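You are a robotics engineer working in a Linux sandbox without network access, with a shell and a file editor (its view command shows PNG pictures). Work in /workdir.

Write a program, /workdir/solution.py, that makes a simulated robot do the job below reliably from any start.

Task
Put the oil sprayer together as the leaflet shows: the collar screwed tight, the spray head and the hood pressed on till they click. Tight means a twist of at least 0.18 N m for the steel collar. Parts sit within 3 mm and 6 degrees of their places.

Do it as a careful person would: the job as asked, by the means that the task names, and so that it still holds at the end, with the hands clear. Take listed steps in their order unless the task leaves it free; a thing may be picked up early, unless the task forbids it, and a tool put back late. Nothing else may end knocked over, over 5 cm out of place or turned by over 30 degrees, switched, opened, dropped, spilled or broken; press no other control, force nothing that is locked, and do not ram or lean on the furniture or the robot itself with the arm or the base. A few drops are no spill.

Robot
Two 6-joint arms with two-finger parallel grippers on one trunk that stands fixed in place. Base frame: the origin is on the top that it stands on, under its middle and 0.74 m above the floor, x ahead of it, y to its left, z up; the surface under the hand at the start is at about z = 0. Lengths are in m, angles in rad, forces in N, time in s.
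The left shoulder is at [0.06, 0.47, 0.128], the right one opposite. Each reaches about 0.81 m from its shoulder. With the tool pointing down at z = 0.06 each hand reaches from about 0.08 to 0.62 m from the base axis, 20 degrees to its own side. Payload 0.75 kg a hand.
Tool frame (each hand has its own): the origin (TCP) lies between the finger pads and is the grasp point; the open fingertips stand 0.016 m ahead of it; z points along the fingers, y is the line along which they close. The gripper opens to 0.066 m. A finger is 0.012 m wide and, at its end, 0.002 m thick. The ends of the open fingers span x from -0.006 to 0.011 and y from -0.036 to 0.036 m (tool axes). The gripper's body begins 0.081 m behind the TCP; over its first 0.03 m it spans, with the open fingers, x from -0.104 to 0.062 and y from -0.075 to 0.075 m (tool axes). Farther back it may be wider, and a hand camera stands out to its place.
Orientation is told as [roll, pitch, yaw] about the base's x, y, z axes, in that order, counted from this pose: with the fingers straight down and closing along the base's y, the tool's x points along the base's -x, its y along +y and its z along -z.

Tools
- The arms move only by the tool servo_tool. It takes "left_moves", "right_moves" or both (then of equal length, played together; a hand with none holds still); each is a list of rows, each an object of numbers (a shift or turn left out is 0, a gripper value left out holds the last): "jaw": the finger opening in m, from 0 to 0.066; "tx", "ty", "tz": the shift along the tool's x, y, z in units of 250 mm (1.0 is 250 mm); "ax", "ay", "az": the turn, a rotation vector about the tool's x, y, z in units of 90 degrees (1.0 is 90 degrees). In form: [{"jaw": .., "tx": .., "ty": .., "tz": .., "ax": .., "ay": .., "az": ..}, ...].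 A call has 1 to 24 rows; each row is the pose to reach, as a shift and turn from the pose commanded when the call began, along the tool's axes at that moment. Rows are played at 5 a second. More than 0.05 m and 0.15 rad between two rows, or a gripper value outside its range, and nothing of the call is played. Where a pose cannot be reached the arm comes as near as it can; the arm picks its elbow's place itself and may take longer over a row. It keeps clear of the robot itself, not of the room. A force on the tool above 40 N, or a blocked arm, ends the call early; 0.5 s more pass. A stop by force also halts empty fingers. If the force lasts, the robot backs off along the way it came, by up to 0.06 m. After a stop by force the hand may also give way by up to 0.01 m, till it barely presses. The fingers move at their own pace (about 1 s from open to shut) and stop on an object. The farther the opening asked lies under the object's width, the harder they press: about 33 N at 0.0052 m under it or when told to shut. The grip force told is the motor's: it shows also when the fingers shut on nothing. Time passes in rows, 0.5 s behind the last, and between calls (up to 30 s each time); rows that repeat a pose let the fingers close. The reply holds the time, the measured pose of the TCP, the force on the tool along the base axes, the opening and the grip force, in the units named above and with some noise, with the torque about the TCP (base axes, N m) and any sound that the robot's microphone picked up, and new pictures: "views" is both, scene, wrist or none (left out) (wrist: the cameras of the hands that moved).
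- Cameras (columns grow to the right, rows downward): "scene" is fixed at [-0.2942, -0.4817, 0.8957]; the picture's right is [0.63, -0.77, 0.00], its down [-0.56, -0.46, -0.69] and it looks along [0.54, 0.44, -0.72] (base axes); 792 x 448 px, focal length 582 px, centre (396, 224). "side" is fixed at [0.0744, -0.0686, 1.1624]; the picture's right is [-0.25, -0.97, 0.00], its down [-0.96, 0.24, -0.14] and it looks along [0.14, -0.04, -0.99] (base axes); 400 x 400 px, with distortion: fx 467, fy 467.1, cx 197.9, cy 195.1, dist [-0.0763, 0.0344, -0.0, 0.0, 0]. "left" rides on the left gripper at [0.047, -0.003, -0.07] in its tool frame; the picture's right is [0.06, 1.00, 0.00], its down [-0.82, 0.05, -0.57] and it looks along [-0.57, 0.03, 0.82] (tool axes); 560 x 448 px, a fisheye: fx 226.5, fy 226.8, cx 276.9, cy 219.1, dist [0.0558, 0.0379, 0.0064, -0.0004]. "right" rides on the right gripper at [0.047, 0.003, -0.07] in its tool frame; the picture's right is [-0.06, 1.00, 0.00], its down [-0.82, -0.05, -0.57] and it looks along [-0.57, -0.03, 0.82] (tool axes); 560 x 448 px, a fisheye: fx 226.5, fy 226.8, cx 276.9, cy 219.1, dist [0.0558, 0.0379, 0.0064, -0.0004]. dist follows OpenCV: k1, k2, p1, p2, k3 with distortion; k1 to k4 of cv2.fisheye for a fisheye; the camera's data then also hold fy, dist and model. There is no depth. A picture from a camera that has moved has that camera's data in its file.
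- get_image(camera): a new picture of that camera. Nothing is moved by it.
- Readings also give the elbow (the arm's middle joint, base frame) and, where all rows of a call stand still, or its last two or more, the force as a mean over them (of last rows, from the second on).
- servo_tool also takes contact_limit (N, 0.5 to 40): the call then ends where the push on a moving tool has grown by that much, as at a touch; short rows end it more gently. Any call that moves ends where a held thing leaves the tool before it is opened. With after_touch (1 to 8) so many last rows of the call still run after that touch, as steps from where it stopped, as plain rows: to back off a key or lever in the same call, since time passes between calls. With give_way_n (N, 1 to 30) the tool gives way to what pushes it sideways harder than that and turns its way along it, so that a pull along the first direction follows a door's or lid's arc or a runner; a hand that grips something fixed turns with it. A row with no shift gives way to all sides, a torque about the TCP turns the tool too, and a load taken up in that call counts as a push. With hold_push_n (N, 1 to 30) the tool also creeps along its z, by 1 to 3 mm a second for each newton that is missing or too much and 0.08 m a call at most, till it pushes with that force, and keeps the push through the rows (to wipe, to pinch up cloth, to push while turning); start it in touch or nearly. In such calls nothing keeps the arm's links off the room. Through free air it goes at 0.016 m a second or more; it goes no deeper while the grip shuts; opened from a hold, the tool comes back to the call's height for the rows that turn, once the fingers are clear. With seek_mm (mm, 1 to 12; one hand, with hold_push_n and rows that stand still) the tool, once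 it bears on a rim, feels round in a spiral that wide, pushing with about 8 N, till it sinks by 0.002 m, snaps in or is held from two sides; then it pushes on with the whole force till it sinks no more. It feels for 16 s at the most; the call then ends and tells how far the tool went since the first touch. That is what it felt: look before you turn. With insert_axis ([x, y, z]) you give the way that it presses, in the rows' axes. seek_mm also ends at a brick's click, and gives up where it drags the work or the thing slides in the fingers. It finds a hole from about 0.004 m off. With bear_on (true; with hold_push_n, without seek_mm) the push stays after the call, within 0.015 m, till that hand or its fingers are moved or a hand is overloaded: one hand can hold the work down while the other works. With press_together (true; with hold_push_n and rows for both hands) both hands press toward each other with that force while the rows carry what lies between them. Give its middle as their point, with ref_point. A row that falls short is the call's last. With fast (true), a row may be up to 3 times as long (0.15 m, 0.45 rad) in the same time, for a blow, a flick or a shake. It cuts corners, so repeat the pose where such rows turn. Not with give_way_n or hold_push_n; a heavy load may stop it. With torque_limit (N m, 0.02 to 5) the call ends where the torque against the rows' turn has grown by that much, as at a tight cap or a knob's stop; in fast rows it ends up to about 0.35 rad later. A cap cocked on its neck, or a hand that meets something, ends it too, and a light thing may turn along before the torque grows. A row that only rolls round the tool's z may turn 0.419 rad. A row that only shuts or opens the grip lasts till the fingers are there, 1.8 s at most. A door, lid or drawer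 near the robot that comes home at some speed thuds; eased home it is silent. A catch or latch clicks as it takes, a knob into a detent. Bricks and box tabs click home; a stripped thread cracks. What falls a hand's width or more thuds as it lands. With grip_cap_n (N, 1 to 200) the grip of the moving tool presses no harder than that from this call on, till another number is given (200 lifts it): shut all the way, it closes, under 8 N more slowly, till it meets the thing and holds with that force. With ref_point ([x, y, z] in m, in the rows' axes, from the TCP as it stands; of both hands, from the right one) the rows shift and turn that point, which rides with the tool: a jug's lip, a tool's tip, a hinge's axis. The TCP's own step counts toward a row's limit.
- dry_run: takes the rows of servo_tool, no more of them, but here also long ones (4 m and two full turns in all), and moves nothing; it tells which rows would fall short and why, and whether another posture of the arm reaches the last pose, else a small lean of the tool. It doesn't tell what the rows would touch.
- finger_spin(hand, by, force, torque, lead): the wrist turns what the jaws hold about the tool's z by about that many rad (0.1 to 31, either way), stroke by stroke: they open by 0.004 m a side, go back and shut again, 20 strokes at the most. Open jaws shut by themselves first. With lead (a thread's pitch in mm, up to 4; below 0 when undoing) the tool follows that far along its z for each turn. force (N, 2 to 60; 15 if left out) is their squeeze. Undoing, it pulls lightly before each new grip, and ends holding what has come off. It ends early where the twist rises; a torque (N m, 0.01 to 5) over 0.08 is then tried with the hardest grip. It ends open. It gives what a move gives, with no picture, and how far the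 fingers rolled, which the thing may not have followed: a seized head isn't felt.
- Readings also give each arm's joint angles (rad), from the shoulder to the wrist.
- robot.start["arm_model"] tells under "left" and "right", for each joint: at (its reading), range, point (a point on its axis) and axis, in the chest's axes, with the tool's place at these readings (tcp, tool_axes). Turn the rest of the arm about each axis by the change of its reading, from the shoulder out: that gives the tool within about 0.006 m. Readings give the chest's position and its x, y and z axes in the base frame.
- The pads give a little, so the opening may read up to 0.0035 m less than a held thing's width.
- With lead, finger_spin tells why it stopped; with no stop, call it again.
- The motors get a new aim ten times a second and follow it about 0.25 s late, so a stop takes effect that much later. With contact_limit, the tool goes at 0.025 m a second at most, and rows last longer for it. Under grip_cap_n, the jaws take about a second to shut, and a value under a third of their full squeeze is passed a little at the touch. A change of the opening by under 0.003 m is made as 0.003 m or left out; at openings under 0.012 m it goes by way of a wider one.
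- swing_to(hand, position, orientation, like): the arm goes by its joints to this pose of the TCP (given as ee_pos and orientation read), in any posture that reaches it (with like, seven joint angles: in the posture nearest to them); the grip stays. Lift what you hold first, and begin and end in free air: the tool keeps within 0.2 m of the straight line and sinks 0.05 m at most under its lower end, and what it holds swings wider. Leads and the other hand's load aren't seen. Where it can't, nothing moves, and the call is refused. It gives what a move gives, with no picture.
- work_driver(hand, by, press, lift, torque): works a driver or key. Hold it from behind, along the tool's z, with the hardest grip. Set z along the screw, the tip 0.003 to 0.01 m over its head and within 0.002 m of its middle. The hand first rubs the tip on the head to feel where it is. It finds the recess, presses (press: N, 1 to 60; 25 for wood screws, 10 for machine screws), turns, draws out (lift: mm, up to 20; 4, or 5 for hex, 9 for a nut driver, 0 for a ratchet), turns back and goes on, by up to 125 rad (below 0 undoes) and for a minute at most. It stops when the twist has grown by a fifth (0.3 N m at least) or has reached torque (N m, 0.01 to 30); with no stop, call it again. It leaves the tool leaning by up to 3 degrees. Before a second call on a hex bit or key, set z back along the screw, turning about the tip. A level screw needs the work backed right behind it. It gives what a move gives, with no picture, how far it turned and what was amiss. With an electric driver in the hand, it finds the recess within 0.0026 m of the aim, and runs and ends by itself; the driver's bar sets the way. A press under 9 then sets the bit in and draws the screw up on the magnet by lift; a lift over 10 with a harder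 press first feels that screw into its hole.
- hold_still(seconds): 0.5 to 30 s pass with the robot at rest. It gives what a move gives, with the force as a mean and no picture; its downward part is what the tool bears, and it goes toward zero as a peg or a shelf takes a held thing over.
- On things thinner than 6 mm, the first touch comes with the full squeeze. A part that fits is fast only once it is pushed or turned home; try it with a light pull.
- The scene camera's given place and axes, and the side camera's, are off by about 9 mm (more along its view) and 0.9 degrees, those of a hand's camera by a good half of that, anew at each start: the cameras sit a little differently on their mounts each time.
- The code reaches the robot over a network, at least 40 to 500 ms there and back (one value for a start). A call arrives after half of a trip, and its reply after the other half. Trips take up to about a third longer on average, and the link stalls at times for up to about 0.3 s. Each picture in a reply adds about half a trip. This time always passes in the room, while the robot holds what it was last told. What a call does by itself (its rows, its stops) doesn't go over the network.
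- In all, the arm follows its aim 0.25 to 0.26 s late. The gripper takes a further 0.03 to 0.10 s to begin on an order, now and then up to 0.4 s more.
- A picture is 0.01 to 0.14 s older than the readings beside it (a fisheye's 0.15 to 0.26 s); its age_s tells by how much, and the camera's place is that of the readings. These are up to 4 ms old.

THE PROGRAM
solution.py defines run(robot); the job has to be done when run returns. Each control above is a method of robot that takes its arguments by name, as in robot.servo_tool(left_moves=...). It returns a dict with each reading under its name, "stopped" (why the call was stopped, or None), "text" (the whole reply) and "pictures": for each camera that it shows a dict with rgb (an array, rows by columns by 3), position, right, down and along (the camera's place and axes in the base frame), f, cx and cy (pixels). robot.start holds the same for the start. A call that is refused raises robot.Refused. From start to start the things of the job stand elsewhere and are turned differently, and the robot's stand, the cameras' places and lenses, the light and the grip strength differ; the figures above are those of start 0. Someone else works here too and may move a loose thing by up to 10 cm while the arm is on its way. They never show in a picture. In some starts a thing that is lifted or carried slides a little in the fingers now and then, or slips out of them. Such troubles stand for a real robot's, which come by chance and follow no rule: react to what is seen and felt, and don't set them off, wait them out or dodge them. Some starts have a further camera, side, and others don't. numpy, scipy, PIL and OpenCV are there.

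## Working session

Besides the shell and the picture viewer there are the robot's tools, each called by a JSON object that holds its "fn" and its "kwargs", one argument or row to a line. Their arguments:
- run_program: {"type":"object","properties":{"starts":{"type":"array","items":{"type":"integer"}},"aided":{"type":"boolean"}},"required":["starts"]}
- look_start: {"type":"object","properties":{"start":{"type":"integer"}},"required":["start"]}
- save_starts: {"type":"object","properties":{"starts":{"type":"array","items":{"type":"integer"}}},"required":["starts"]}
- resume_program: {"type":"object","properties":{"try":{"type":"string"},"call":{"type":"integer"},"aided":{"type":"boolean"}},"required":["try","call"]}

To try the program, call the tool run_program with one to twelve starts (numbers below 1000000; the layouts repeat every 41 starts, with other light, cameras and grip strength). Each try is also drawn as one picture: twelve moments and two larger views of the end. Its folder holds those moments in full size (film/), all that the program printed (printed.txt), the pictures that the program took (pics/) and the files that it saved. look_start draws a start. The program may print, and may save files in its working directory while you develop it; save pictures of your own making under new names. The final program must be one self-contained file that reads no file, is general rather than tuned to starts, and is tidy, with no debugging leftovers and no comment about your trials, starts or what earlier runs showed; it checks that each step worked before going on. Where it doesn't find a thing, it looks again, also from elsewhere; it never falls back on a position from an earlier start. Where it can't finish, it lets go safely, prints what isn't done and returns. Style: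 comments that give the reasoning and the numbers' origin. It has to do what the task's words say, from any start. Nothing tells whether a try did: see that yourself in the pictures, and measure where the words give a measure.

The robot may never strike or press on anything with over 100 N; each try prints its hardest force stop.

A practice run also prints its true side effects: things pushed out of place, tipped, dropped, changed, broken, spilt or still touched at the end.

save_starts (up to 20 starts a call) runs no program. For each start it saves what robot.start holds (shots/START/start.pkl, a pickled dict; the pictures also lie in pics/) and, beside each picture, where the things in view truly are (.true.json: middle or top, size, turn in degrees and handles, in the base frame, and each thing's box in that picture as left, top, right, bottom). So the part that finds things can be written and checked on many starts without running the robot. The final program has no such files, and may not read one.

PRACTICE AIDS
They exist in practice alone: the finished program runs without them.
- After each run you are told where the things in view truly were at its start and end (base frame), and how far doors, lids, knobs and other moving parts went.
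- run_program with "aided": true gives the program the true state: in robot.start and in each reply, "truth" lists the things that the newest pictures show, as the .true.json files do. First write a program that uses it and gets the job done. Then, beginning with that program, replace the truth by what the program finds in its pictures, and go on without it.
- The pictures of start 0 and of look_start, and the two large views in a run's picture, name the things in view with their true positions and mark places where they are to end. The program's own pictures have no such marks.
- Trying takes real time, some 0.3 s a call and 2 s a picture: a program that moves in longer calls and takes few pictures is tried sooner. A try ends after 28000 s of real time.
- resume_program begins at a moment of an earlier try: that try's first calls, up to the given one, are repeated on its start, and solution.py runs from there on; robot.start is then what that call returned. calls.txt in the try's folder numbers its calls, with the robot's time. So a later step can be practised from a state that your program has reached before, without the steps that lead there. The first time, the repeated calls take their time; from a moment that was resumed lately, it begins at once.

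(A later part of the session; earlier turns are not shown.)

```bash
cd /workdir && tail -n 15 src/10_arm.py; head -n 85 src/20_view.py; cat src/35_fit.py src/40_search.py
```

```text
        self.arms = [Arm(self, "left"), Arm(self, "right")]

    def call(self, tool, **arguments):
        try:
            self.reply = getattr(self.robot, tool)(**arguments)
        except self.robot.Refused as refusal:
            raise Trouble(f"a call was refused: {refusal}") from None
        self.clicked |= any(sound in (self.reply.get("heard") or "") for sound in ("snap", "click"))
        for arm in self.arms:
            arm.read()
        return self.reply

    def other(self, arm):
        return self.arms[arm is self.arms[0]]


# ---------------------------------------------------------------- the hand cameras

# A finger's cross sections, measured with the other hand's camera: z, from x, to x, and
# from and to y outward of the pad (tool axes, m).
FINGER = [(0.016, -0.001, 0.0086, (0.0, 0.0012)), (0.0, -0.007, 0.0117, (0.0015, 0.0083)),
          (-0.035, -0.0202, 0.0185, (0.0049, 0.0239)), (-0.042, -0.023, 0.028, (0.005, 0.026)),
          (-0.056, -0.022, 0.025, (0.005, 0.027)), (-0.075, -0.02, 0.02, (0.004, 0.027))]
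FINGER_CORNERS = np.array([[(x, y, z) for x in xs for y in ys] for z, *xs, ys in FINGER])
LENS_CIRCLE = 265      # pixels; the picture is black from 282 on
SLOPE_UNIT = np.float32(0.00005)


class View:
    """A hand camera's picture, with the arm's readings at that moment."""

    def __init__(self, arm, picture):
        self.arm, self.rgb, self.gap, self.q = arm, picture["rgb"], arm.gap, arm.q
        self.focal = np.array([picture["f"], picture.get("fy", picture["f"])])
        self.middle = np.array([picture["cx"], picture["cy"]])
        self.dist = picture["dist"]
        self.torque = arm.weight_torque(self.q)
        place, axes = arm.as_read
        given = np.array([picture["right"], picture["down"], picture["along"]]).T
        self.given_mount = axes.T @ (picture["position"] - place), axes.T @ given
        if arm.mount is not None:
            self.locate()

    def locate(self, errors=None):
        """Sets the true pose of tool and camera from the arm's calibration."""
        arm = self.arm
        e = arm.errors if errors is None else errors
        self.tcp, self.tool = arm.pose(self.q, arm.slip(self.torque, e))
        self.centre = self.tcp + self.tool @ (arm.mount[0] + e[6:9])
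        self.axes = self.tool @ turn(e[9:12]) @ arm.mount[1]

    def bend(self, angle):
        """The fisheye's radius in focal lengths for a ray this far off its axis."""
        k, a2 = self.dist, angle * angle
        return angle * (1 + a2 * (k[0] + a2 * (k[1] + a2 * (k[2] + a2 * k[3]))))

    def project(self, points):
        local = (points - self.centre) @ self.axes
        out = np.hypot(local[..., 0], local[..., 1]) + 1e-12
        scale = self.bend(np.minimum(np.arctan2(out, local[..., 2]), 1.6)) / out
        return self.middle + self.focal * local[..., :2] * scale[..., None]

    @cached_property
    def slopes(self):
        """The slopes of the colours' logarithms, per pixel along rows and columns. They are
        kept as whole numbers of SLOPE_UNIT, which takes half the memory."""
        image = np.log(cv2.GaussianBlur(self.rgb.astype(np.float32), (0, 0), 0.6) + 30) / SLOPE_UNIT
        return np.int16(cv2.Scharr(image, -1, 1, 0) / 32), np.int16(cv2.Scharr(image, -1, 0, 1) / 32)

    @cached_property
    def free(self):
        """Mask of the pixels that are inside the lens's circle and not hidden by a finger."""
        rows, columns = np.indices(self.rgb.shape[:2])
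        mask = (np.hypot(columns - self.middle[0], rows - self.middle[1]) < LENS_CIRCLE).astype(np.uint8)
        for side in (1, -1):
            corners = (FINGER_CORNERS + [0, self.gap / 2, 0]) * [1, side, 1]
            for near, far in zip(corners, corners[1:]):
                pixels = self.project(self.tcp + np.linspace(near, far, 4).reshape(-1, 3) @ self.tool.T)
                cv2.fillConvexPoly(mask, cv2.convexHull(np.int32(pixels)), 0)
        return cv2.erode(mask, np.ones((7, 7), np.uint8), borderValue=0).astype(np.float32)

    def rays(self, pixels):
        """Unit rays in the camera's own axes."""
        flat = (pixels - self.middle) / self.focal
        angles = np.linspace(0, 1.6, 400)
        angle = np.interp(norm(flat), self.bend(angles), angles)[..., None]
        return np.concatenate([unit(flat) * np.sin(angle), np.cos(angle)], -1)


# The spread to expect of Arm.errors: joints 2 to 3 degrees, the camera's mount 4 mm and
# half a degree (the maker's figures), and a give of a few mrad per N m.
ERROR_SPREAD = np.array([0.04] * 6 + [0.004] * 3 + [0.007] * 3 + [0.001, 0.002, 0.004])


def matches(views):
    """SIFT matches between all pairs of views: view numbers, rays and a weight."""
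    sift = cv2.SIFT_create(1500, contrastThreshold=0.01, enable_precise_upscale=True)
    found = []
    for view in views:
        grey = cv2.cvtColor(view.rgb, cv2.COLOR_RGB2GRAY)

# ---------------------------------------------------------------- fitting shapes to pictures

GW=[0.5,1,0.02]
def sample(image, pixels):
    pixels = pixels.astype(np.float32)
    return cv2.remap(image, pixels[..., 0], pixels[..., 1], cv2.INTER_LINEAR)


def evidence(thing, view, reach, others=()):
    """Looks across each edge of a thing, `reach` pixels to either side, in half pixels.
    Returns the edges' points, how a shift of each moves it across in the picture (pixels
    per m), and the evidence for an edge at each offset: about 1 at a clear one, 0 on average."""
    eye = thing.local(view.centre)
    distance = norm(view.centre - thing.middle)
    points, along, inside = thing.shape.outline(eye, max(3 * distance / view.focal[0], 0.001))
    points, along = thing.origin + points @ thing.axes.T, along @ thing.axes.T
    pixels = view.project(points)
    seen = sample(view.free, pixels[None])[0] > 0.99
    for other in others:
        seen &= ~other.shape.meets(other.local(view.centre), other.local(points))
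    if seen.sum() < 4:
        return None
    points, along, inside, pixels = points[seen], along[seen], inside[seen], pixels[seen]
    jacobian = (view.project(points[:, None] + 1e-5 * np.eye(3)) - pixels[:, None]) / 1e-5
    tangent = unit(np.einsum("ni,nij->nj", along, jacobian))
    normal = tangent[:, ::-1] * [1, -1]
    across = np.einsum("nij,nj->ni", jacobian, normal)
    inside = inside * np.sign(dot(across, cross(along, points - view.centre)))
    line = pixels[:, None] + np.arange(-2 * reach, 2 * reach + 1)[:, None] / 2 * normal[:, None]
    du, dv = (SLOPE_UNIT * sample(slope, line) for slope in view.slopes)
    step = du * normal[:, None, :1] + dv * normal[:, None, 1:]
    slant = du * tangent[:, None, :1] + dv * tangent[:, None, 1:]

    def peaks(value, rest):
        """Scaled by the greatest within 2 pixels, so that faint edges count like strong ones."""
        return value / (cv2.dilate(np.abs(value), np.ones((1, 9), np.uint8)) + rest)

    # The floors are the slopes that grain of wood and of the picture reach.
    found = peaks(dot(step, step), 4 * dot(slant, slant) + 0.02 ** 2)
    # Colour tells a silhouette from other edges. The head is greener than all that is round
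    # it, and the other parts are bluer than wood, unless the sun bleaches that.
    if thing.shape is HEAD:
        found = GW[0] * found + GW[1] * inside[:, None] * peaks(step @ [-0.5, 1, -0.5], GW[2])
    else:
        before_wood = unit(points - view.centre)[:, 2] < -0.4
        found += 0.5 * (inside * before_wood)[:, None] * peaks(step[..., 2] - step[..., 0], 0.015)
    free = sample(view.free, line)
    found = free * (found - (found * free).sum(1, keepdims=True) / free.sum(1, keepdims=True))
    return points, across, found


def fit(thing, views, spread, pivot, others=(), blur=0.5, rounds=2):
    """Moves a thing so that its edges meet those in the views. Each row of `spread` is a
    way in which it may be off, at one standard deviation: a shift, then a turn about the
    pivot. The result's quality is the mean evidence along its edges."""
    random = np.random.default_rng(0)
    start, x, width = thing, np.zeros(len(spread)), 1.5
    for _ in range(rounds):
        slopes, tables = [], []
        scale = max(view.focal[0] / norm(view.centre - pivot) for view in views)
        size = norm(spread[:, :3]) + norm(spread[:, 3:]) * norm(thing.origin - pivot)
        reach = int(np.clip(2 * width * scale * size.max(), 7, 40))
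        for view in views:
            seen = evidence(thing, view, reach, others)
            if seen:
                points, across, found = seen
                slopes.append(np.c_[across, cross(points - pivot, across)] @ spread.T)
                tables.append(found)
        if not tables:
            return Placed(thing.shape, thing.origin, thing.axes, 0.0)
        slopes, table = 2 * np.concatenate(slopes), np.concatenate(tables).astype(np.float32)
        rows = np.arange(len(table), dtype=np.float32)[:, None]

        def gain(tries, table):
            columns = (slopes @ (tries - x).T + 2 * reach).astype(np.float32)
            return cv2.remap(table, columns, rows + 0 * columns, cv2.INTER_LINEAR).mean(0)

        # The cross-entropy method: the best tries of each batch shape the next one, and
        # the evidence is blurred as much as the tries lie apart.
        best, root = x, width * np.eye(len(x))
        for count in (600, 300, 150, 100, 100, 100):
            tries = best + np.r_[np.zeros((1, len(x))), random.normal(size=(count, len(x)))] @ root.T
            apart = np.sqrt(((slopes @ root) ** 2).sum(1).mean()) * count ** (-1 / len(x))
            gains = gain(tries, cv2.GaussianBlur(table, (0, 1), np.hypot(2 * blur, apart)))
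            order = np.argsort(0.004 * dot(tries, tries) - gains)
            best, elite = tries[order[:3]].mean(0), tries[order[:12]] - tries[order[0]]
            root = np.linalg.cholesky(0.8 * elite.T @ elite / 12 + 0.05 * root @ root.T)
        quality = gain(best[None], cv2.GaussianBlur(table, (0, 1), 2 * blur))[0] * len(table) / (len(table) + 15)
        x, width = best, 0.3 * width
        thing = start.swung(x @ spread[:, 3:], pivot).moved(x @ spread[:, :3])
    return Placed(thing.shape, thing.origin, thing.axes, quality)


def freedom(shifts=(), turns=()):
    """A spread for fit() from shifts and turns, each a vector as long as its deviation."""
    return np.array([np.r_[s, 0, 0, 0] for s in shifts] + [np.r_[0, 0, 0, t] for t in turns])


# ---------------------------------------------------------------- searching the table

CELL = 0.003
GRID = np.stack(np.meshgrid(np.arange(-0.06, 0.6, CELL), np.arange(-0.48, 0.48, CELL), indexing="ij"), -1)


def on_grid(height):
    return np.c_[GRID.reshape(-1, 2), np.full(GRID.size // 2, height)]


class Chart:
    """The edges in several views, laid over each other on level planes. Only what truly
    lies at a plane's height falls on the same cells in all of them."""

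    PIXELS, SPAN = 480, 3.0       # each view is redrawn as if looking straight down, 56 degrees to a side
    STEP, LEVELS = 0.004, 47      # the planes, up to the top of the finished sprayer

    def __init__(self, views):
        self.views = views
        self.planes = np.zeros((self.LEVELS, 4, *GRID.shape[:2]), np.float32)
        weights = np.full_like(self.planes[:, :1], 0.3)
        how = dict(dsize=GRID.shape[1::-1], flags=cv2.INTER_LINEAR | cv2.WARP_INVERSE_MAP)
        for view in views:
            field, weight = self.field(view)
            for level in range(self.LEVELS):
                scale = self.PIXELS / self.SPAN / max(view.centre[2] - level * self.STEP, 0.03)
                row, column = (GRID[0, 0] - view.centre[:2]) * scale + self.PIXELS / 2 - 0.5
                warp = np.array([[CELL * scale, 0, column], [0, CELL * scale, row]])
                self.planes[level] += cv2.warpAffine(field, warp, **how).transpose(2, 0, 1)
                weights[level] += cv2.warpAffine(weight, warp, **how)
        self.planes /= weights

    def field(self, view):
        """Per pixel: the edge's direction as a doubled angle, the way to the bluer side, and a weight."""
        ticks = ((np.arange(self.PIXELS // 4) + 0.5) * 4 / self.PIXELS - 0.5) * self.SPAN
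        rays = np.stack(np.broadcast_arrays(ticks[:, None], ticks[None], -1.0), -1)
        pixels = cv2.resize(view.project(view.centre + rays), (self.PIXELS, self.PIXELS))
        image = np.log(cv2.GaussianBlur(sample(view.rgb, pixels).astype(np.float32), (0, 0), 0.7) + 30)
        dx, dy = cv2.Scharr(image, -1, 0, 1) / 32, cv2.Scharr(image, -1, 1, 0) / 32
        xx, yy, xy = dot(dx, dx), dot(dy, dy), dot(dx, dy)
        blue = np.dstack([dx[..., 2] - dx[..., 0], dy[..., 2] - dy[..., 0]])
        weight = cv2.erode(sample(view.free, pixels), np.ones((3, 3))) * cv2.resize(norm(rays) ** -3, pixels.shape[:2])
        field = np.dstack([np.dstack([xx - yy, 2 * xy]) / (xx + yy + 0.03 ** 2)[..., None],
                           blue / (norm(blue) + 0.02)[..., None]])
        return cv2.blur(np.float32(field * weight[..., None]), (3, 3)), np.float32(weight)

    def match(self, thing):
        """How well the outline of a thing at x = y = 0, seen from above, suits each cell."""
        eye = np.array([0.0, 0.001, 0.3])
        size = max(getattr(thing.shape, "half", [0.0]))
        points, along, inside = thing.shape.outline(thing.local(eye), 0.005 + size / 15)
        points, along = thing.origin + points @ thing.axes.T, along @ thing.axes.T
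        level = np.abs(along[:, 2]) < 0.6
        score = np.zeros(GRID.shape[:2], np.float32)
        for point, (x, y), side in zip(points[level], unit(along[level, :2]), inside[level]):
            kernel = np.float32([y * y - x * x, -2 * x * y, -side * y, side * x])
            i, j = np.round(point[:2] / CELL).astype(int)
            plane = self.planes[np.clip(round(point[2] / self.STEP), 0, self.LEVELS - 1)]
            score += np.roll(np.tensordot(kernel, plane, 1), (-i, -j), (0, 1))
        return score / level.sum()

    def peaks(self, things, allowed=True, count=1):
        """The best places for any of these things, each a centimetre clear of the better ones."""
        scores = np.array([self.match(thing) for thing in things])
        best, found = np.where(allowed, scores.max(0), -1), []
        for _ in range(count):
            cell = np.unravel_index(best.argmax(), best.shape)
            if best[cell] > 0:
                thing = things[scores[:, cell[0], cell[1]].argmax()]
                found.append(Placed(thing.shape, thing.origin + np.r_[GRID[cell], 0], thing.axes, best[cell]))
                best[found[-1].distance(on_grid(thing.middle[2])).reshape(best.shape) < 0.01] = -1
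        return found


def nearest_views(views, point, count=8):
    merit = [sample(view.free, view.project(point)[None, None])[0, 0] / norm(view.centre - point) for view in views]
    return [views[k] for k in np.argsort(merit)[::-1][:count] if merit[k] > 0]
```

```bash
cd /workdir && cat src/50_bench.py src/60_plan.py
```

```text
# ---------------------------------------------------------------- what stands where

# Poses from which a hand looks over the table: x, y to its own side, z, yaw toward the
# other side, lean, and a tip sideways. They move every joint, as the calibration needs.
SURVEY = [(0.22, 0.30, 0.24, 0.0, 0.0, 0.0), (0.24, 0.18, 0.20, -0.6, 0.5, 0.3), (0.26, 0.20, 0.20, 0.0, 0.5, 0.4),
          (0.27, 0.03, 0.21, 0.1, -0.1, -0.1), (0.27, 0.10, 0.20, 0.7, 0.4, 0.0), (0.24, 0.30, 0.21, 0.9, -0.5, 0.0),
          (0.26, 0.10, 0.20, 1.6, 0.5, 0.0), (0.20, 0.04, 0.24, 2.1, 0.0, 0.0), (0.28, -0.02, 0.20, 2.7, 0.5, 0.0),
          (0.29, 0.23, 0.20, 3.2, 0.5, -0.3)]
EASY = np.array([0, 0, 0, 0, 1.5, 0])      # picks the posture with the wrist bent down
# The ways in which each part is looked for, with a weight that favours the usual one.
# An upside-down head or hood has the outline of a standing one.
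WAYS = {BOTTLE: {STANDING: 1.0, LYING: 1.0}, FILTER: {STANDING: 1.0, LYING: 0.8}, PUMP: {LYING: 1.0, STANDING: 1.0},
        COLLAR: {STANDING: 1.0, INVERTED: 0.7, LYING: 0.7}, HEAD: {STANDING: 1.0, LYING: 0.8},
        HOOD: {STANDING: 1.0, LYING: 0.8}}
# The least merit at which a search counts as having found a part: about half of what the
# part itself gives. The plainest parts come first, so that they are not taken for the others.
FOUND = {HOOD: 0.15, HEAD: 0.2, FILTER: 0.16, BOTTLE: 0.015, PUMP: 0.07, COLLAR: 0.07}
FAINT = 0.3      # the share of that merit which the grain of bare wood seldom reaches
LEAFLET_SLOPE = 0.58      # it leans back by 30 degrees


def survey_angles(arm, shift):
    """The readings for the survey's poses, each moved by `shift`."""
    angles = [arm.solve(np.array([x, y * arm.side, z]) + shift, attitude(-arm.side * yaw, lean) @ rx(arm.side * tip), EASY)
              for x, y, z, yaw, lean, tip in SURVEY]
    return [q for q in angles if q is not None and q[2] > 0.35]      # not with the elbow stretched


def darkness(thing, inner, outer, views):
    """How much darker a thing's top is at one radius than at another, as a logarithm, in
    each view that looks into it."""
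    angle = np.linspace(0, 2 * np.pi, 12, endpoint=False)
    ring = np.c_[np.cos(angle), np.sin(angle), 0 * angle] @ thing.axes.T
    centre, steps = thing.at(thing.shape.length), []
    for view in views:
        pixels = view.project(centre + np.array([inner, outer])[:, None, None] * ring)
        if unit(view.centre - centre) @ thing.axis > 0.35 and sample(view.free, pixels).min() > 0:
            steps.append(np.diff(np.log(np.median(sample(view.rgb, pixels).mean(-1), 1) + 10))[0])
    return np.array(steps)


def open_on_top(cap, views):
    """The votes of the views for a cap's opening at the end that is taken for its top."""
    bore = cap.shape.rings[-1, 1]
    return np.sum(darkness(cap, 0.4 * bore, (bore + cap.shape.radius) / 2, views) - 0.2)


def filter_on_top(thing, views):
    """The votes of the views for the filter tube's bore at a thing's top. Against what lies
    round it, its darkness is 1.5, or 0.6 when the flange glares; that of the pump and of the
    empty bottle's mouth stays under 0.2."""
    return np.sum(darkness(thing, 0.004, 0.022, views) - 0.4)


class Bench:
    """The things on the table, as last seen."""

    def __init__(self, rig):
        self.rig, self.things, self.leaflet = rig, {}, None
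        self.heading = (None, None)      # the arm that travelled last, and to which readings
        self.mishaps = []                # the headings at which there was trouble
        self.missed = []                 # the places at which a close look has missed a thing

    def find_furniture(self, views, points):
        """Finds board and leaflet, and levels the frame by the board."""
        board = Chart(views).peaks([Placed(BOARD, np.zeros(3), rz(yaw)) for yaw in np.arange(-0.3, 0.31, 0.02)])[0]
        board = fit(board, views, freedom(np.diag([0.004, 0.004, 0.003]), np.diag([0.01, 0.01, 0.015])), board.origin)
        if board.quality < 0.3:
            raise Trouble("the board was not found")
        self.rig.level = turn(cross(board.axis, UP))
        self.rig.lift = board.origin * [1, 1, 0] - self.rig.level @ board.origin
        self.things[BOARD] = board.carried(self.rig.lift, self.rig.level)
        for view in views:
            view.locate()
        # The leaflet's print gives hundreds of matched points on one sloping plane.
        x, y, z = (points @ self.rig.level.T + self.rig.lift).T
        above = (z > 0.03) & (z < 0.26) & (x > 0.3) & (np.abs(y) < 0.4)
        planes = [(np.sum(np.abs(feet - foot) < 0.005), foot, slant) for slant in np.linspace(-0.2, 0.2, 11)
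                  for feet in [(x - LEAFLET_SLOPE * z - slant * y)[above]] for foot in np.arange(0.25, 0.7, 0.003)]
        self.leaflet = max(planes)[1:]

    def find_block(self, chart):
        block = chart.peaks([Placed(BLOCK, BOARD_TOP * UP, rz(yaw)) for yaw in np.arange(0, 2 * np.pi, 0.1)])[0]
        return fit(block, nearest_views(chart.views, block.middle),
                   freedom(np.diag([0.004, 0.004, 0.001]), [0.06 * UP]), block.origin)

    def floor(self, spots):
        """The height of the table or the board under these spots."""
        spots = np.asarray(spots)[..., :2]
        board = self.things[BOARD]
        return BOARD_TOP * (np.abs((spots - board.origin[:2]) @ board.axes[:2, :2]) < BOARD.half).all(-1)

    def room(self, balls, without=(), ground=True):
        """The gap between each ball (x, y, z, radius) and the nearest thing."""
        points = balls[:, :3]
        x, y, z = points.T
        foot, slant = self.leaflet
        # The mast stands at the origin and leans back from 0.2 m up.
        gaps = [(foot + slant * y + LEAFLET_SLOPE * z - x) / np.hypot(1, LEAFLET_SLOPE),
                np.hypot(x + 0.3 * np.maximum(z - 0.2, 0), y) - 0.055]
        # The robot lets no hand come within 8 cm of a shoulder or its pedestal.
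        gaps += [norm(np.c_[x, y, np.maximum(z, arm.shoulder[2])] - arm.shoulder) - 0.085 for arm in self.rig.arms]
        gaps += [thing.distance(points) for shape, thing in self.things.items() if shape not in (BOARD, *without)]
        if ground:
            gaps += [z, self.things[BOARD].distance(points)]
        return np.min(gaps, 0) - balls[:, 3]

    def screens(self, part):
        """The other things that may hide a part."""
        return [thing for shape, thing in self.things.items() if shape not in (BOARD, BOTTLE, part)]

    def refit(self, thing, views, doubt=0.003):
        """Fits a part that rests on something."""
        turns = [30 * doubt * UP, 0.03 * thing.axes[:, 1]] if way_of(thing) == LYING else []
        thing = fit(thing, nearest_views(views, thing.middle), freedom(np.diag([doubt, doubt, 0.001]), turns),
                    thing.middle, self.screens(thing.shape.part))
        # A cap looks alike from both ends but for its opening.
        if thing.shape in CAPS and open_on_top(thing, views) > open_on_top(thing.flipped(), views):
            return thing.flipped()
        return thing

    def search(self, shapes, chart, least):
        """Notes the best match for a part in any of these shapes, and in any way in which it
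        can rest, if it has this merit at least."""
        part, found = shapes[0].part, [(0.0, None)]
        cells = np.c_[on_grid(0.03), np.full(GRID.size // 2, 0.008)]      # no part is thinner about its middle
        foot, slant = self.leaflet
        reachable = np.all([norm(GRID - arm.shoulder[:2]) > 0.15 for arm in self.rig.arms]
                           + [GRID[..., 0] > 0, GRID[..., 0] < foot + slant * GRID[..., 1] - 0.005], 0)
        for way, prior in WAYS[part].items():
            # The board's edges pass for a lying glass, so that is the last resort.
            if part is BOTTLE and max(merit for merit, _ in found) > FOUND[BOTTLE]:
                break
            # The block has holes for the two long parts to stand in.
            without = (part, BLOCK) if way == STANDING and part in INNER else (part,)
            allowed = reachable & (self.room(cells, without, ground=False) > 0).reshape(reachable.shape)
            yaws = np.arange(0, 2 * np.pi, min(0.015 / part.length, 0.4)) if way == LYING else [0.0]
            for shape, level in product(shapes, (0.0, BOARD_TOP)):
                for guess in chart.peaks([resting(shape, way, level * UP, yaw) for yaw in yaws],
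                                         allowed & (self.floor(GRID) == level), 4 if way == LYING else 2):
                    thing = self.refit(guess, chart.views)
                    # The pump, standing in the block, has a flange like the filter tube's, and as high.
                    if not (part is FILTER and way == STANDING and filter_on_top(thing, chart.views) < 0):
                        found.append((prior * thing.quality * guess.quality, thing))
        merit, thing = max(found, key=lambda pair: pair[0])
        say('search',part.name,'merit %.3f'%merit,thing and (way_of(thing),thing.middle,round(float(thing.quality),2),getattr(thing.shape,'seats',{}).values())) #dev
        if merit > least:
            self.things[part] = thing

# ---------------------------------------------------------------- planning

PAD = np.array([0.0025, 0.0, 0.010])      # where the pads touch: on their middle line, 6 mm from the tips
HOVER = 0.05      # a hand comes down on a part, and takes it up, over this height
LOW = 0.02        # the bottle is carried lower, as it is of glass
FALL = 0.04       # the farthest that a part is let slide into the bottle

# Balls (x, y, z, radius) that cover the hand behind the fingers with 5 mm to spare: the
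# jaws' rail, their motor, the camera, the box opposite it, the wrist.
HAND_BODY = np.array([(x, y, -0.086, 0.019) for x in (-0.008, 0.008) for y in np.linspace(-0.063, 0.063, 7)]
                     + [(-0.013, 0, -0.114, 0.036), (0.05, 0, -0.082, 0.019), (0.032, 0, -0.1, 0.024),
                        (-0.088, 0, -0.117, 0.039), (-0.055, 0, -0.12, 0.026), (0, 0, -0.16, 0.048), (0, 0, -0.2, 0.05)])
_SECTIONS = np.array([[(x, y, z) for x in (x0, (x0 + x1) / 2, x1) for y in ys] for z, x0, x1, ys in FINGER])
FINGER_POINTS = np.concatenate([np.linspace(a, b, 2, endpoint=False) for a, b in zip(_SECTIONS, _SECTIONS[1:])]).reshape(-1, 3)
FINGER_BALLS = np.array([(0.003, 0.002, 0.009, 0.009), (0.002, 0.006, -0.005, 0.013), (0, 0.012, -0.025, 0.021),
                         (0.002, 0.015, -0.05, 0.028)])
NO_BALLS = np.zeros((0, 4))


class Grip:
    """A way to hold a part: at this height and width (mm), the fingers' direction this many
    degrees from its axis at least and at most. `drop`: how far above its seat it is let
    go (mm), so that the fingers stay over the bottle's rim. If that is more than FALL, the
    grip only serves to move the part."""

    def __init__(self, height, width, least, most, drop=0):
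        self.height, self.width, self.drop = height / 1000, width / 1000, drop / 1000
        self.angles = [np.radians(a) for a in range(-180, 180, 10) if least <= abs(a) <= most]

    def held(self, shape, angle):
        axes = ry(np.pi + angle)
        return Placed(shape, PAD - self.height * axes[:, 2], axes)


GRIPS = {BOTTLE: [Grip(103.5, 34, 0, 90), Grip(73, 52, 0, 90)],                      # neck, body
         FILTER: [Grip(87, 33, 0, 30, drop=15), Grip(68, 25, 50, 100, drop=37),       # flange, tube
                  Grip(35, 25, 70, 110, drop=70)],
         PUMP: [Grip(99, 16, 0, 80, drop=1), Grip(72, 16.5, 70, 100, drop=28)],       # hub, body
         HEAD: [Grip(12.5, 20, 0, 100), Grip(8.5, 20, 100, 180)],                     # from its top, from its foot
         COLLAR: [Grip(13.5, 44, 0, 180)], HOOD: [Grip(20, 38, 0, 180)]}

# A pose with the readings from which the hand comes to it; a way to carry a part from one
# stance to another; and who turns the collar while who holds the bottle.
Stance = namedtuple("Stance", "cost place axes above", defaults=(np.inf, None, None, None))
Carry = namedtuple("Carry", "cost arm grip opening held take put", defaults=(np.inf,) + (None,) * 6)
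Screwing = namedtuple("Screwing", "cost arm turn hold")
STROKE = 2.4      # rad; short enough for the turning hand's box to stay away from the holding hand
COLLAR_GRIP = GRIPS[COLLAR][0].height      # high on its 20.5 mm band, which keeps the two hands apart


def cheapest(choices):
    return min(choices, key=lambda choice: choice[0])


def skin(thing):
    """Points all over a part, as balls without radius."""
    part = thing.shape.part
    rings = np.r_[part.profile, (part.walls[:, :2] + part.walls[:, 2:]) / 2]
    angle = np.linspace(0, 2 * np.pi, 8, endpoint=False)[:, None]
    points = np.dstack(np.broadcast_arrays(rings[:, 1] * np.cos(angle), rings[:, 1] * np.sin(angle), rings[:, 0]))
    points = thing.origin + points.reshape(-1, 3) @ thing.axes.T
    return np.c_[points, 0 * points[:, 0]]


def arm_balls(arm, q, gap, coarse=False):
    """Balls that cover forearm, hand and fingers at these readings. `coarse` takes a
    few large ones for the fingers, which is close enough between the two arms."""
    place, axes = arm.pose(q)
    finger = (FINGER_BALLS if coarse else np.c_[FINGER_POINTS, 0 * FINGER_POINTS[:, 0]]) + [0, gap / 2, 0, 0]
    balls = np.r_[HAND_BODY, finger, finger * [1, -1, 1, 1]]
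    balls[:, :3] = place + balls[:, :3] @ axes.T
    elbow, wrist = arm.chain(q)[:2]
    return np.r_[balls, np.c_[np.linspace(elbow, wrist, 6), np.full(6, 0.045)]]


def apart(balls, others):
    """The least gap between two sets of balls."""
    return (cdist(balls[:, :3], others[:, :3]) - others[:, 3] - balls[:, 3:]).min(initial=1.0)


def tool_poses(thing, held):
    """The tool's poses, all round a part's axis, at which it holds the part like this."""
    for spin in np.linspace(0, 2 * np.pi, 24, endpoint=False):
        axes = thing.axes @ rz(spin) @ held.axes.T
        yield thing.origin - axes @ held.origin, axes


def strain(arm, q):
    """How awkward a posture is: nearly stretched, the wrist nearly straight or much
    twisted, or a joint near its end."""
    spare = np.minimum(q - arm.limit[:, 0], arm.limit[:, 1] - q)
    return (3 * max(0.9 - q[2], 0) + 6 * max(0.35 - abs(q[4]), 0) + 0.2 * abs(q[3]) + 0.05 * abs(q[5])
            + 3 * np.maximum(0.3 - spare, 0).sum())


def parked(arm):
    """Readings with the arm folded above its own side of the table."""
    return np.array([-0.35 * arm.side, -0.55, 1.95, 0.0, 1.74, 0.0])


DETOURS = [(0.06, 0.0), (0.12, 0.0), (0.19, 0.0), (0.0, 0.07), (0.06, 0.11)]


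def drawn_back(arm, q, rise, back):
    """Readings with the tool higher and back along its fingers, and as much nearer to the
    shoulder as the reach demands."""
    place, axes = arm.pose(q)
    inward = unit((arm.shoulder - place) * [1, 1, 0])
    for pull in np.arange(0, 0.2, 0.02):
        moved = arm.solve(place + rise * UP - back * axes[:, 2] + pull * inward, axes, q)
        if moved is not None and moved[2] > min(q[2], 0.8) - 0.05:
            return moved
    return q


class Planner(Bench):
    """Chooses poses and routes. A choice has a cost; about 1 is a slight drawback."""

    def stance(self, arm, poses, gap, rise=HOVER, back=0.0, without=(), others=NO_BALLS):
        """The best of these poses to come to from `rise` higher and `back` behind it.
        `without`: parts that do not count as in the way; `others`: balls that do."""
        best = Stance()
        for place, axes in poses:
            away = rise * UP - back * axes[:, 2]
            top = arm.solve(place + away, axes, EASY, 0.1)
            low = None if top is None else arm.solve(place, axes, top, 0.1)
            if low is None or np.abs(top - low).max() > 0.3 + 6 * norm(away):
                continue
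            cost = max(strain(arm, top), strain(arm, low)) + 3 * abs(axes[2, 1])
            # Once may be chance, but a posture that keeps bringing trouble is given up.
            cost += sum(who is arm and norm(q - top) < 0.5 for who, q in self.mishaps) ** 2
            if cost < best.cost:
                balls = arm_balls(arm, low, gap)
                swept = np.concatenate([balls + np.r_[shift, 0] for shift in np.linspace(0 * away, away, 3)])
                room = min(self.room(swept, without, ground=False).min(), apart(arm_balls(arm, low, gap, True), others))
                # The fingertips have to come close to what a part rests on, so that gap counts less.
                ground = min(self.things[BOARD].distance(balls[:, :3]) - balls[:, 3]).clip(max=min(balls[:, 2] - balls[:, 3]))
                cost += 0.02 / room + 0.005 / ground if min(room, ground) > 0.0015 else np.inf
                best = cheapest([best, Stance(cost, place, axes, top)])
        return best

    def route(self, arm, goal):
        """The shortest route that leaves room, by way of poses above or behind both ends, or
        of the parking pose; None if there is none."""
        other = self.rig.other(arm)
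        others = arm_balls(other, other.q, other.gap, True)
        stops = [arm.q, goal, parked(arm)] + [drawn_back(arm, q, rise, back) for q in (arm.q, goal) for rise, back in DETOURS]

        def room(q):
            balls = arm_balls(arm, q, arm.gap)
            if arm.load:
                balls = np.r_[balls, skin(arm.load.carried(*arm.pose(q)))]
            return min(self.room(balls).min(), apart(arm_balls(arm, q, arm.gap, True), others))

        least = min(room(arm.q) - 0.003, room(goal) - 0.003, 0.003)

        @cache
        def leg(a, b):
            path = arm.joint_path(stops[b], stops[a]) if np.abs(stops[b] - stops[a]).max() > 1e-3 else []
            gaps = np.array([room(q) for q in path])
            return 0.1 * len(path) + np.sum(np.where(gaps > least, (np.maximum(0.025 - gaps, 0) / 0.015) ** 3, np.inf)), path

        count, best = len(DETOURS), (np.inf, None)
        routes = [(0, first, *middle, last, 1) for first in (0, *range(3, 3 + count)) for middle in ((), (2,))
                  for last in (1, *range(3 + count, 3 + 2 * count))]
        for route in routes:
            cost, path = 0.0, []
            for a, b in zip(route, route[1:]):
                if a != b and cost < best[0]:
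                    # A row's rest at each corner keeps the arm from cutting it.
                    cost, path = cost + leg(a, b)[0] + 0.3, path + leg(a, b)[1] + [stops[b]]
            best = cheapest([best, (cost, path)])
            if best[0] < 0.11 * len(path):
                break
        return best[1]

    def carry(self, thing, goal, mounting=False, cramped=False):
        """The best arm and grip to take a part from where it rests to `goal`. If it is too
        cramped there for any, the jaws open less and the hand may tip to a side."""
        part, best = thing.shape.part, Carry()
        # Once the collar is on, it covers the bottle's neck.
        grips = GRIPS[part][1:] if part is BOTTLE and COLLAR in thing.shape.seats else GRIPS[part]
        for arm, (grip, angle) in product(self.rig.arms, [(grip, angle) for grip in grips for angle in grip.angles]):
            # A cap is pressed on from above: a leaning wrist would have to bear the push.
            if mounting and (grip.drop > FALL or part in CAPS and abs(angle) > 0.55):
                continue
            held, drop = grip.held(thing.shape, angle), grip.drop * mounting
            opening, tip = min(grip.width + (0.008 if cramped else 0.018), OPEN), 0.75 if cramped else 0.3
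            ends = [(thing, HOVER, [part]), (goal, LOW if part is BOTTLE else HOVER, [part])]
            if mounting:
                ends[1] = goal.moved(drop * UP), ENTRY[part] + 0.012 - REST[part] - drop, [part, BOTTLE]
            cost, stances = 50 * drop + 4 * cramped, []
            for at, rise, without in ends:
                # Those poses count whose fingers point at most level, and the steeper the better.
                poses = [pose for pose in tool_poses(at, held) if pose[1][2, 2] < 0.1 and abs(pose[1][2, 1]) < tip]
                if poses and cost < best.cost:
                    stances.append(self.stance(arm, poses, opening, rise, without=without))
                    cost += stances[-1].cost + 2 * (1 + max(pose[1][2, 2] for pose in poses))
            if len(stances) == 2 and cost < best.cost:
                best = Carry(cost, arm, grip, opening, held, *stances)
        return best if best.arm or cramped else self.carry(thing, goal, mounting, True)

    def mounting(self, thing):
        """The best way to take a part straight onto the bottle."""
        goal = self.things[BOTTLE].origin + REST[thing.shape] * UP
        return self.carry(thing, Placed(thing.shape, goal, np.eye(3)), True)

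    def detour(self, part):
        """The best way to set a part down so that it is easier to mount, and what that costs
        in all. A hand turns a part by a quarter at most, so one that is upside down is laid
        on its side first, and stood up in a second go; so is one that lies awkwardly."""
        thing, best = self.things[part], (np.inf, Carry())
        ways = [LYING] if part is PUMP or way_of(thing) == INVERTED else [STANDING, LYING]
        for way, spot in product(ways, self.free_spots(part, 3)):
            if way != ways[0] and (best[0] < 12 or way_of(thing) == STANDING):
                break
            for yaw in np.arange(0, 2 * np.pi, np.pi / 4) if way == LYING else [0.0]:
                goal = resting(part, way, spot, yaw)
                carry = self.carry(thing, goal)
                if carry.cost < best[0]:
                    on = (self.mounting(goal).cost if part is PUMP or way == STANDING
                          else self.carry(goal, resting(part, STANDING, spot)).cost + 2)
                    best = cheapest([best, (carry.cost + min(on, 20), carry)])
        return best

    def free_spots(self, part, count):
        """Spots on the board, 4 cm or more apart, that both hands reach with ease and that
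        leave room round the standing bottle, or round any other part even if it lies; the
        best come first."""
        size = part.radius if part is BOTTLE else max(part.length / 2, part.radius)
        spots = np.array([(x, y, BOARD_TOP) for x in np.arange(0.14, 0.34, 0.01) for y in np.arange(-0.2, 0.201, 0.01)])
        low, high = (self.room(np.c_[spots + up * UP, 0 * spots[:, 0]], [part], ground=False) - size for up in (0.015, 0.09))
        far = np.max([norm((spots - arm.shoulder)[:, :2]) for arm in self.rig.arms], 0)
        cost = (0.03 / np.maximum(low, 1e-4) + 0.05 / np.maximum(high, 1e-4) + 30 * np.maximum(0.2 - spots[:, 0], 0)
                + (50 if part is BOTTLE else 5) * np.maximum(far - 0.51, 0))
        cost[self.things[BOARD].distance(spots - UP) > -size - 0.01] = np.inf
        for _ in range(count):
            spot = spots[cost.argmin()]
            cost[norm(spots - spot) < 0.04] = np.inf
            yield spot

    def over_bottle(self, arm, height):
        """The stance in which a hand grips from straight above what is at this height on the bottle."""
        place = self.things[BOTTLE].origin + (height + PAD[2]) * UP
        return self.stance(arm, [(place, attitude(yaw)) for yaw in np.arange(0, 2 * np.pi, 0.2)], OPEN, without=[BOTTLE])

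    def screwing(self):
        """The best stances for the hand that turns the collar and for the one that holds the
        bottle. That one lies nearly level, its camera just over the board and its box just
        under the other hand."""
        foot, choices = self.things[BOTTLE].origin, []
        poses = [(foot + height * UP - 0.004 * attitude(yaw, lean)[:, 2], attitude(yaw, lean))
                 for yaw in np.arange(0, 2 * np.pi, 0.2) for lean, height in ((-1.4, 0.061), (-1.47, 0.068), (-1.52, 0.072))]
        for arm in self.rig.arms:
            turning = self.over_bottle(arm, REST[COLLAR] + COLLAR_GRIP)
            if turning.cost < np.inf:
                low = arm.solve(turning.place - (REST[COLLAR] - HOME[COLLAR]) * UP, turning.axes, turning.above)
                swept = np.concatenate([arm_balls(arm, low + roll * np.eye(6)[5], 0.056, True)
                                        for roll in np.linspace(-STROKE / 2, STROKE / 2, 7)])
                room = self.room(swept, [BOTTLE]).min()
                # The hands come close here, so their balls count without the 5 mm to spare.
                hold = self.stance(self.rig.other(arm), poses, OPEN, 0.0, 0.06, [BOTTLE], swept - [0, 0, 0, 0.01])
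                choices.append(Screwing(turning.cost + hold.cost + (0.02 / room if room > 0 else np.inf), arm, turning, hold))
        return cheapest(choices + [Screwing(np.inf, None, None, None)])

    def outlook(self, foot, steps):
        """What these steps of the job would cost with the bottle standing there."""
        real, self.things = self.things, dict(self.things)
        seats, cost = dict(real[BOTTLE].shape.seats), 0.0
        for part in steps:
            self.things[BOTTLE] = Placed(Stack(seats), foot, np.eye(3))
            if part in self.things:
                cost += min(self.mounting(self.things[part]).cost, 8)      # 8: about what a detour costs
                del self.things[part]
            if part is COLLAR:
                cost += self.screwing().cost
            seats[part] = HOME[part]
        self.things = real
        return cost

    def lookouts(self, arm, point, others=NO_BALLS):
        """Two postures in which a hand's camera is level with a point and sees it from
        directions well apart, the nearer one first. `others`: balls to keep clear of."""
        found = []
        for yaw, lean, far in product(np.arange(0, 2 * np.pi, 0.2), (-0.9, -1.2, -1.5), (0.135, 0.165)):
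            axes = attitude(yaw, lean)
            place = point - far * rz(yaw)[:, 0] + 0.01 * UP - axes @ arm.mount[0]
            stance = self.stance(arm, [(place, axes)], OPEN, 0, others=others)
            if stance.cost < np.inf:
                found.append((stance.cost + 30 * far, yaw, stance.above))
        if not found:
            raise Trouble("there is no place to watch from")
        first, second = min(product(found, repeat=2),
                            key=lambda two: two[0][0] + two[1][0] + 1.5 / (np.sin(two[0][1] - two[1][1]) ** 2 + 0.05))
        say('lookouts',round(first[1],1),round(second[1],1),'cost %.1f %.1f'%(first[0],second[0])) #dev
        return sorted((first[2], second[2]), key=lambda q: norm(q - arm.q))
```

```bash
cd /workdir && cat src/70_hands.py
```

```text
# ---------------------------------------------------------------- handling

# The least quality of a close look's fit that counts as seeing a thing. An empty place gives
# up to 0.05. A part gives 0.13 or more; so does the bottle from above, but from the side the
# room shows through its glass.
SEEN, GLIMPSED = 0.09, 0.07


def fit_side(bottle, view, others):
    """Fits the bottle in a view from the side. To a leaning hand it shows 1.5 mm high, give or
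    take as much; with more freedom the fit would take a thread for the rim. The search over
    distance and the camera's roll as well can miss, so it also starts from one without them."""
    ahead = unit((bottle.origin - view.centre) * [1, 1, 0])
    spread = freedom([0.0025 * cross(ahead, UP), 0.0013 * UP, 0.0025 * ahead], [0.012 * ahead])
    top, guess = bottle.at(bottle.shape.length), bottle.moved(0.0015 * UP)
    rough = fit(guess, [view], spread[:2], top, others)
    return max(fit(guess, [view], spread, top, others), fit(rough, [view], spread * [[0.5], [0.5], [1], [1]], top, others),
               key=lambda seen: seen.quality)


class Hands(Planner):
    """The moves that the job is made of."""

    def travel(self, arm, goal):
        """Where a route straightens the wrist, the arm may stop short; it goes on from there."""
        self.heading = arm, goal
        for _ in range(3):
            if np.abs(goal - arm.q).max() < 0.02:
                return
            path = self.route(arm, goal)
            if path is not None:
                with suppress(FellShort):
                    return arm.follow(path)
        raise Trouble(f"there is no free way for the {arm.name} arm")

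    def park(self, arm):
        self.travel(arm, parked(arm))

    def withdraw(self, arm):
        """Goes straight back to where the hand came from."""
        if arm.way_out:
            arm.line(*arm.way_out, 0.012)
        arm.way_out, arm.bias = None, np.zeros(3)

    def release(self, arm):
        arm.open()
        arm.load = None
        self.withdraw(arm)

    def confirm(self, thing, quality, least):
        """Checks that a close look shows a thing at its place. Where it was missed before, a
        survey has found it since; so it merely shows badly, and half the quality will do."""
        if quality < least * (0.5 if any(norm(thing.middle - spot) < 0.006 for spot in self.missed) else 1):
            self.missed.append(thing.middle)
            raise Trouble(f"the {thing.shape.name} is not seen at its place")

    def come_down(self, arm, stance, part, height, offset):
        """Comes down on a part, looking again on the way, until the point `offset` of the
        tool is on the part's axis at this height."""
        self.travel(arm, stance.above)
        thing, axes, views = self.things[part], stance.axes, []
        for rise, doubt in ((0.015, 0.004), (0.0, 0.0015)):
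            views.append(arm.look())
            seen = self.refit(thing, views, doubt)
            note('down',part,seen,thing) #dev
            self.confirm(thing, seen.quality, SEEN)
            if seen.axis @ thing.axis < 0:
                self.things[part] = seen
                self.withdraw(arm)
                raise OtherEnd(f"the {part.name} is the other way round")
            if way_of(thing) == LYING:
                axes = turn(cross(thing.axis, seen.axis)) @ axes
            thing = self.things[part] = seen
            place = thing.at(height) - axes @ offset
            arm.way_out = place + HOVER * UP, axes
            arm.line(place + rise * UP, axes, 0.012)
        arm.settle(place, axes)

    def take(self, carry):
        """Picks a part up."""
        arm, grip, part = carry.arm, carry.grip, carry.held.shape.part
        self.park(self.rig.other(arm))
        arm.open(carry.opening)
        self.come_down(arm, carry.take, part, grip.height, PAD)
        arm.shut()
        st(arm,'gripped') #dev
        if not arm.holds(grip.width):
            raise Trouble(f"the {part.name} is not between the fingers")
        arm.load = carry.held
        self.carried = carry._replace(take=Stance(0, *arm.pose(), carry.take.above))
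        del self.things[part]
        if part is BOTTLE:
            arm.way_out = arm.way_out[0] - (HOVER - LOW) * UP, arm.way_out[1]
        self.withdraw(arm)

    def still_holds(self, arm):
        if not arm.holds(self.carried.grip.width):
            raise Trouble(f"the {self.carried.held.shape.name} has slipped")

    def set_down(self, arm, stance):
        """Sets down what the hand holds; a millimetre too deep, so that it surely stands."""
        self.travel(arm, stance.above)
        self.still_holds(arm)
        arm.way_out = stance.place + HOVER * UP, stance.axes
        arm.line(stance.place + 0.01 * UP, stance.axes, 0.012)
        arm.line(stance.place - 0.001 * UP, stance.axes, 0.004)
        thing = arm.load.carried(stance.place, stance.axes)
        self.release(arm)
        # A round part may have turned in the fingers, so its spin is set anew.
        spot = np.r_[thing.middle[:2], self.floor(thing.middle)]
        self.things[thing.shape.part] = resting(thing.shape, way_of(thing), spot, yaw_of(thing))

    def put_back(self, arm):
        """Sets the held part down the way up that it was, on a free spot if there is one. It
        may have swung in the fingers, so the hand's old pose is only the last resort."""
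        was = self.carried.held.carried(self.carried.take.place, self.carried.take.axes)
        goals = [resting(was.shape, way_of(was), spot, yaw_of(was)) for spot in self.free_spots(was.shape.part, 3)]
        stances = [self.stance(arm, tool_poses(goal, arm.load), arm.opening) for goal in goals]
        self.withdraw(arm)
        self.park(self.rig.other(arm))
        self.set_down(arm, cheapest(stances + [self.carried.take._replace(cost=20)]))

    def move(self, carry):
        """Takes a part to another place on the board."""
        part = carry.held.shape.part
        say('move',part.name,'cost %.1f'%carry.cost,carry.arm.name,carry.grip.height,carry.held.axis,'to',carry.put.place) #dev
        self.take(carry)
        self.set_down(carry.arm, carry.put)
        seen = self.refit(self.things[part], [carry.arm.look()])
        note('set',part,seen,self.things[part]) #dev
        self.confirm(self.things[part], seen.quality, SEEN)
        self.things[part] = seen.moved((self.things[part].middle - seen.middle) * UP)

    def sight(self, watcher, others=(), rise=0.0):
        """A view of the bottle from the side, the level direction across it, and how well the
        bottle shows, `rise` above its place. The camera's own place is uncertain by some mm,
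        so it is set by where the bottle's top shows."""
        view, bottle = watcher.look(), self.things[BOTTLE].moved(rise * UP)
        seen = fit_side(bottle, view, others)
        note('sight',BOTTLE,seen,bottle,[view],others) #dev
        view.centre = view.centre + bottle.at(bottle.shape.length) - seen.at(bottle.shape.length)
        return view, unit(cross(bottle.origin - view.centre, UP)), seen.quality

    def watch(self, arm, lookouts, doubt):
        """Finds the part that an arm holds over the bottle, in the other hand's views from one
        or two lookouts, and returns the views. One view tells nothing about the distance."""
        watcher, sights = self.rig.other(arm), []
        for q in lookouts:
            self.travel(watcher, q)
            place, axes = arm.pose()
            fingers = Placed(Fingers(arm.gap), place, axes)
            sights.append(self.sight(watcher, [fingers]))
        self.still_holds(arm)
        views, (across, *_), qualities = zip(*sights)
        both = len(views) == 2
        if both:
            self.confirm(self.things[BOTTLE], np.mean(qualities), GLIMPSED)
        shifts = [doubt * across, doubt * cross(across, UP)][:len(views)] + [doubt * UP]
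        # A part can slide between the pads and swing about the line between them. A long one
        # is held by a narrow rim or hub, so it can lean toward a pad as well.
        turns, leans = [12 * doubt * axes[:, 0], 12 * doubt * axes[:, 1]], (0, 0.12, -0.12)
        if arm.load.shape.length < 0.05:
            # The fingers cover much of a short part, but their own edges are plain. They tell
            # where the hand truly is; and the part is midway between them.
            fingers = fit(fingers, views, freedom(shifts), place, [arm.load.carried(place, axes)])
            say('fingers',np.round((fingers.origin-place)*1000,1)) #dev
            arm.bias, place = arm.bias + fingers.origin - place, fingers.origin
            shifts, turns[0], leans = doubt * (axes * [0.5, 0.12, 0.7]).T, turns[0] / 4, (0,)
        held, pad = arm.load.carried(place, axes), place + axes @ PAD
        # A wide swing is believed only if it fits better by more than fits scatter.
        swings = product(leans, (0, 0.12, -0.12, 0.25, -0.25), [0]) if both else [(0, 0, 0)]
        fits = [fit(held.swung(axes @ swing, pad), views, freedom(shifts, turns), pad, [fingers, self.things[BOTTLE]])
                for swing in swings]
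        seen = max(fits, key=lambda seen: seen.quality + 0.04 * (seen is fits[0]))
        note('watch%d'%len(views),held.shape,seen,held,views,[fingers,self.things[BOTTLE]]) #dev
        if both and seen.quality < SEEN:
            raise Trouble(f"the {held.shape.name} is not seen between the fingers")
        arm.load = seen.gripped(place, axes)
        return views

    def aimed(self, arm, height):
        """The pose in which the held part is upright on the bottle's axis, its foot at this height."""
        axes = arm.pose()[1]
        axes = turn(cross(axes @ arm.load.axis, UP)) @ axes
        return self.things[BOTTLE].origin + height * UP - axes @ arm.load.origin, axes

    def foot(self, arm):
        """The height of the held part's foot over the bottle's."""
        return self.things[BOTTLE].local(arm.load.carried(*arm.pose()).origin)[2]

    def off_axis(self, arm):
        return norm(self.things[BOTTLE].local(arm.load.carried(*arm.pose()).origin)[:2])

    def bring(self, carry):
        """Takes the held part over the bottle. Returns the lookouts for the other hand."""
        arm, part, bottle = carry.arm, carry.held.shape, self.things[BOTTLE]
        self.travel(arm, carry.put.above)
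        # From the side, the room's edges can pass for the bare glass; from above they cannot.
        if part is FILTER and carry.put.axes[2, 2] < -0.8:
            seen = fit(bottle, [arm.look()], freedom(0.003 * np.eye(3)[:2]), bottle.middle, [arm.load.carried(*arm.pose())])
            note('over',BOTTLE,seen,bottle) #dev
            self.confirm(bottle, seen.quality, GLIMPSED)
        path = arm.line_path(carry.put.place, carry.put.axes, 0.02)
        others = np.concatenate([arm_balls(arm, q, OPEN, True) for q in [arm.q] + path])
        # For the collar the bottle's neck has to be in the picture too.
        return self.lookouts(self.rig.other(arm), bottle.at(ENTRY[part] - 0.02 * (part is COLLAR)), others)

    def sink(self, arm, height):
        """Lowers the held part to this height, and tells whether it got there. The arm is soft,
        so a part that catches stays high; stages of 16 mm keep its push under 20 N."""
        stop = np.inf
        while stop > height and self.foot(arm) > height + 0.002:
            stop = max(self.foot(arm) - 0.016, height)
            arm.line(*self.aimed(arm, stop), 0.0035)
            say('lower %.3f'%stop,np.round(self.things[BOTTLE].local(arm.load.carried(*arm.pose()).origin)*1000,1),arm.force) #dev
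            if self.foot(arm) > stop + 0.005:
                return False
        return True

    def poise(self, arm, edge):
        """Holds a part 4 mm over an edge, and tells whether it got there. What counts is its
        foot, or the point of it that is level with the bottle's rim."""
        there = self.sink(arm, edge + 0.005)
        if there:
            arm.settle(*self.aimed(arm, edge + 0.004), arm.load.at(max(BOTTLE.length - edge, 0)))
            say('poised',np.round(self.things[BOTTLE].local(arm.load.carried(*arm.pose()).origin)*1000,1)) #dev
        return there

    def line_up(self, arm, lookouts):
        """Holds a part just over its entry. Tells whether it is seen within 2 mm of the
        bottle's axis; if it is farther off, the two looks disagree."""
        part = arm.load.shape
        lookouts = sorted(lookouts, key=lambda q: norm(q - self.rig.other(arm).q))
        views, bottle, aside = self.watch(arm, lookouts, 0.003), self.things[BOTTLE], np.zeros(3)
        if part is COLLAR:
            # The views were set by the pump, which can sit 3.5 mm off the neck's axis. The collar
            # has 1 mm of play round the neck and 2 mm round the pump, so the neck counts double.
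            neck = fit(Placed(NECK, bottle.origin, bottle.axes), views, freedom(0.0012 * np.eye(3)[:2]), bottle.at(NECK.length), [bottle])
            aside = 2 / 3 * (neck.origin - bottle.origin)
            say('neck q %.2f'%neck.quality,np.round(aside*1500,1)) #dev
        arm.way_out = self.aimed(arm, ENTRY[part] + 0.012)
        self.poise(arm, ENTRY[part])
        self.watch(arm, lookouts[1:], 0.001)
        say('off %.1f'%(self.off_axis(arm)*1000)) #dev
        if self.off_axis(arm) > 0.002:
            return False
        arm.bias = arm.bias - aside
        return True

    def lower(self, arm, height):
        """Lowers the held part past each of its edges, and tells whether it got down to this height."""
        return (all(self.poise(arm, edge) and self.sink(arm, max(edge - 0.008, height)) for edge in EDGES[arm.load.shape])
                and self.sink(arm, height))

    def snap_on(self, arm):
        """Presses the held cap home, harder each time up to the 30 N that a push fit may
        need; the way that it has yet to go adds up to 8 N. Tells whether it clicked."""
        part = arm.load.shape
        for force in (12, 19, 26):
            arm.press(*self.aimed(arm, HOME[part]), force)
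            say('press',force,self.rig.clicked,np.round(self.things[BOTTLE].local(arm.load.carried(*arm.pose()).origin)*1000,1),arm.force) #dev
            # One that is still above its last edge sits on that, and more force would cock it.
            if self.rig.clicked or self.foot(arm) > EDGES[part][-1] - 0.001:
                break
        return self.rig.clicked

    def insert(self, arm, height, lookouts):
        """Brings the held part down to this height on the bottle, and a cap on till it clicks.
        One that catches is lifted and lined up anew."""
        part, watcher = arm.load.shape, self.rig.other(arm)
        for _ in range(4):
            if self.line_up(arm, lookouts) and self.lower(arm, height) and (part not in CAPS or self.snap_on(arm)):
                return self.still_holds(arm)
            if part in CAPS and self.rig.clicked:
                return self.still_holds(arm)
            low = arm.pose()
            arm.line(*arm.way_out, 0.006)
            # If the bottle has come up with the collar, the thread has taken hold after all.
            if part is COLLAR and self.sight(watcher)[2] < GLIMPSED < self.sight(watcher, rise=(arm.pose()[0] - low[0])[2])[2]:
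                say('came up') #dev
                return arm.line(*low, 0.003)
        raise Trouble(f"the {part.name} does not go in")
```

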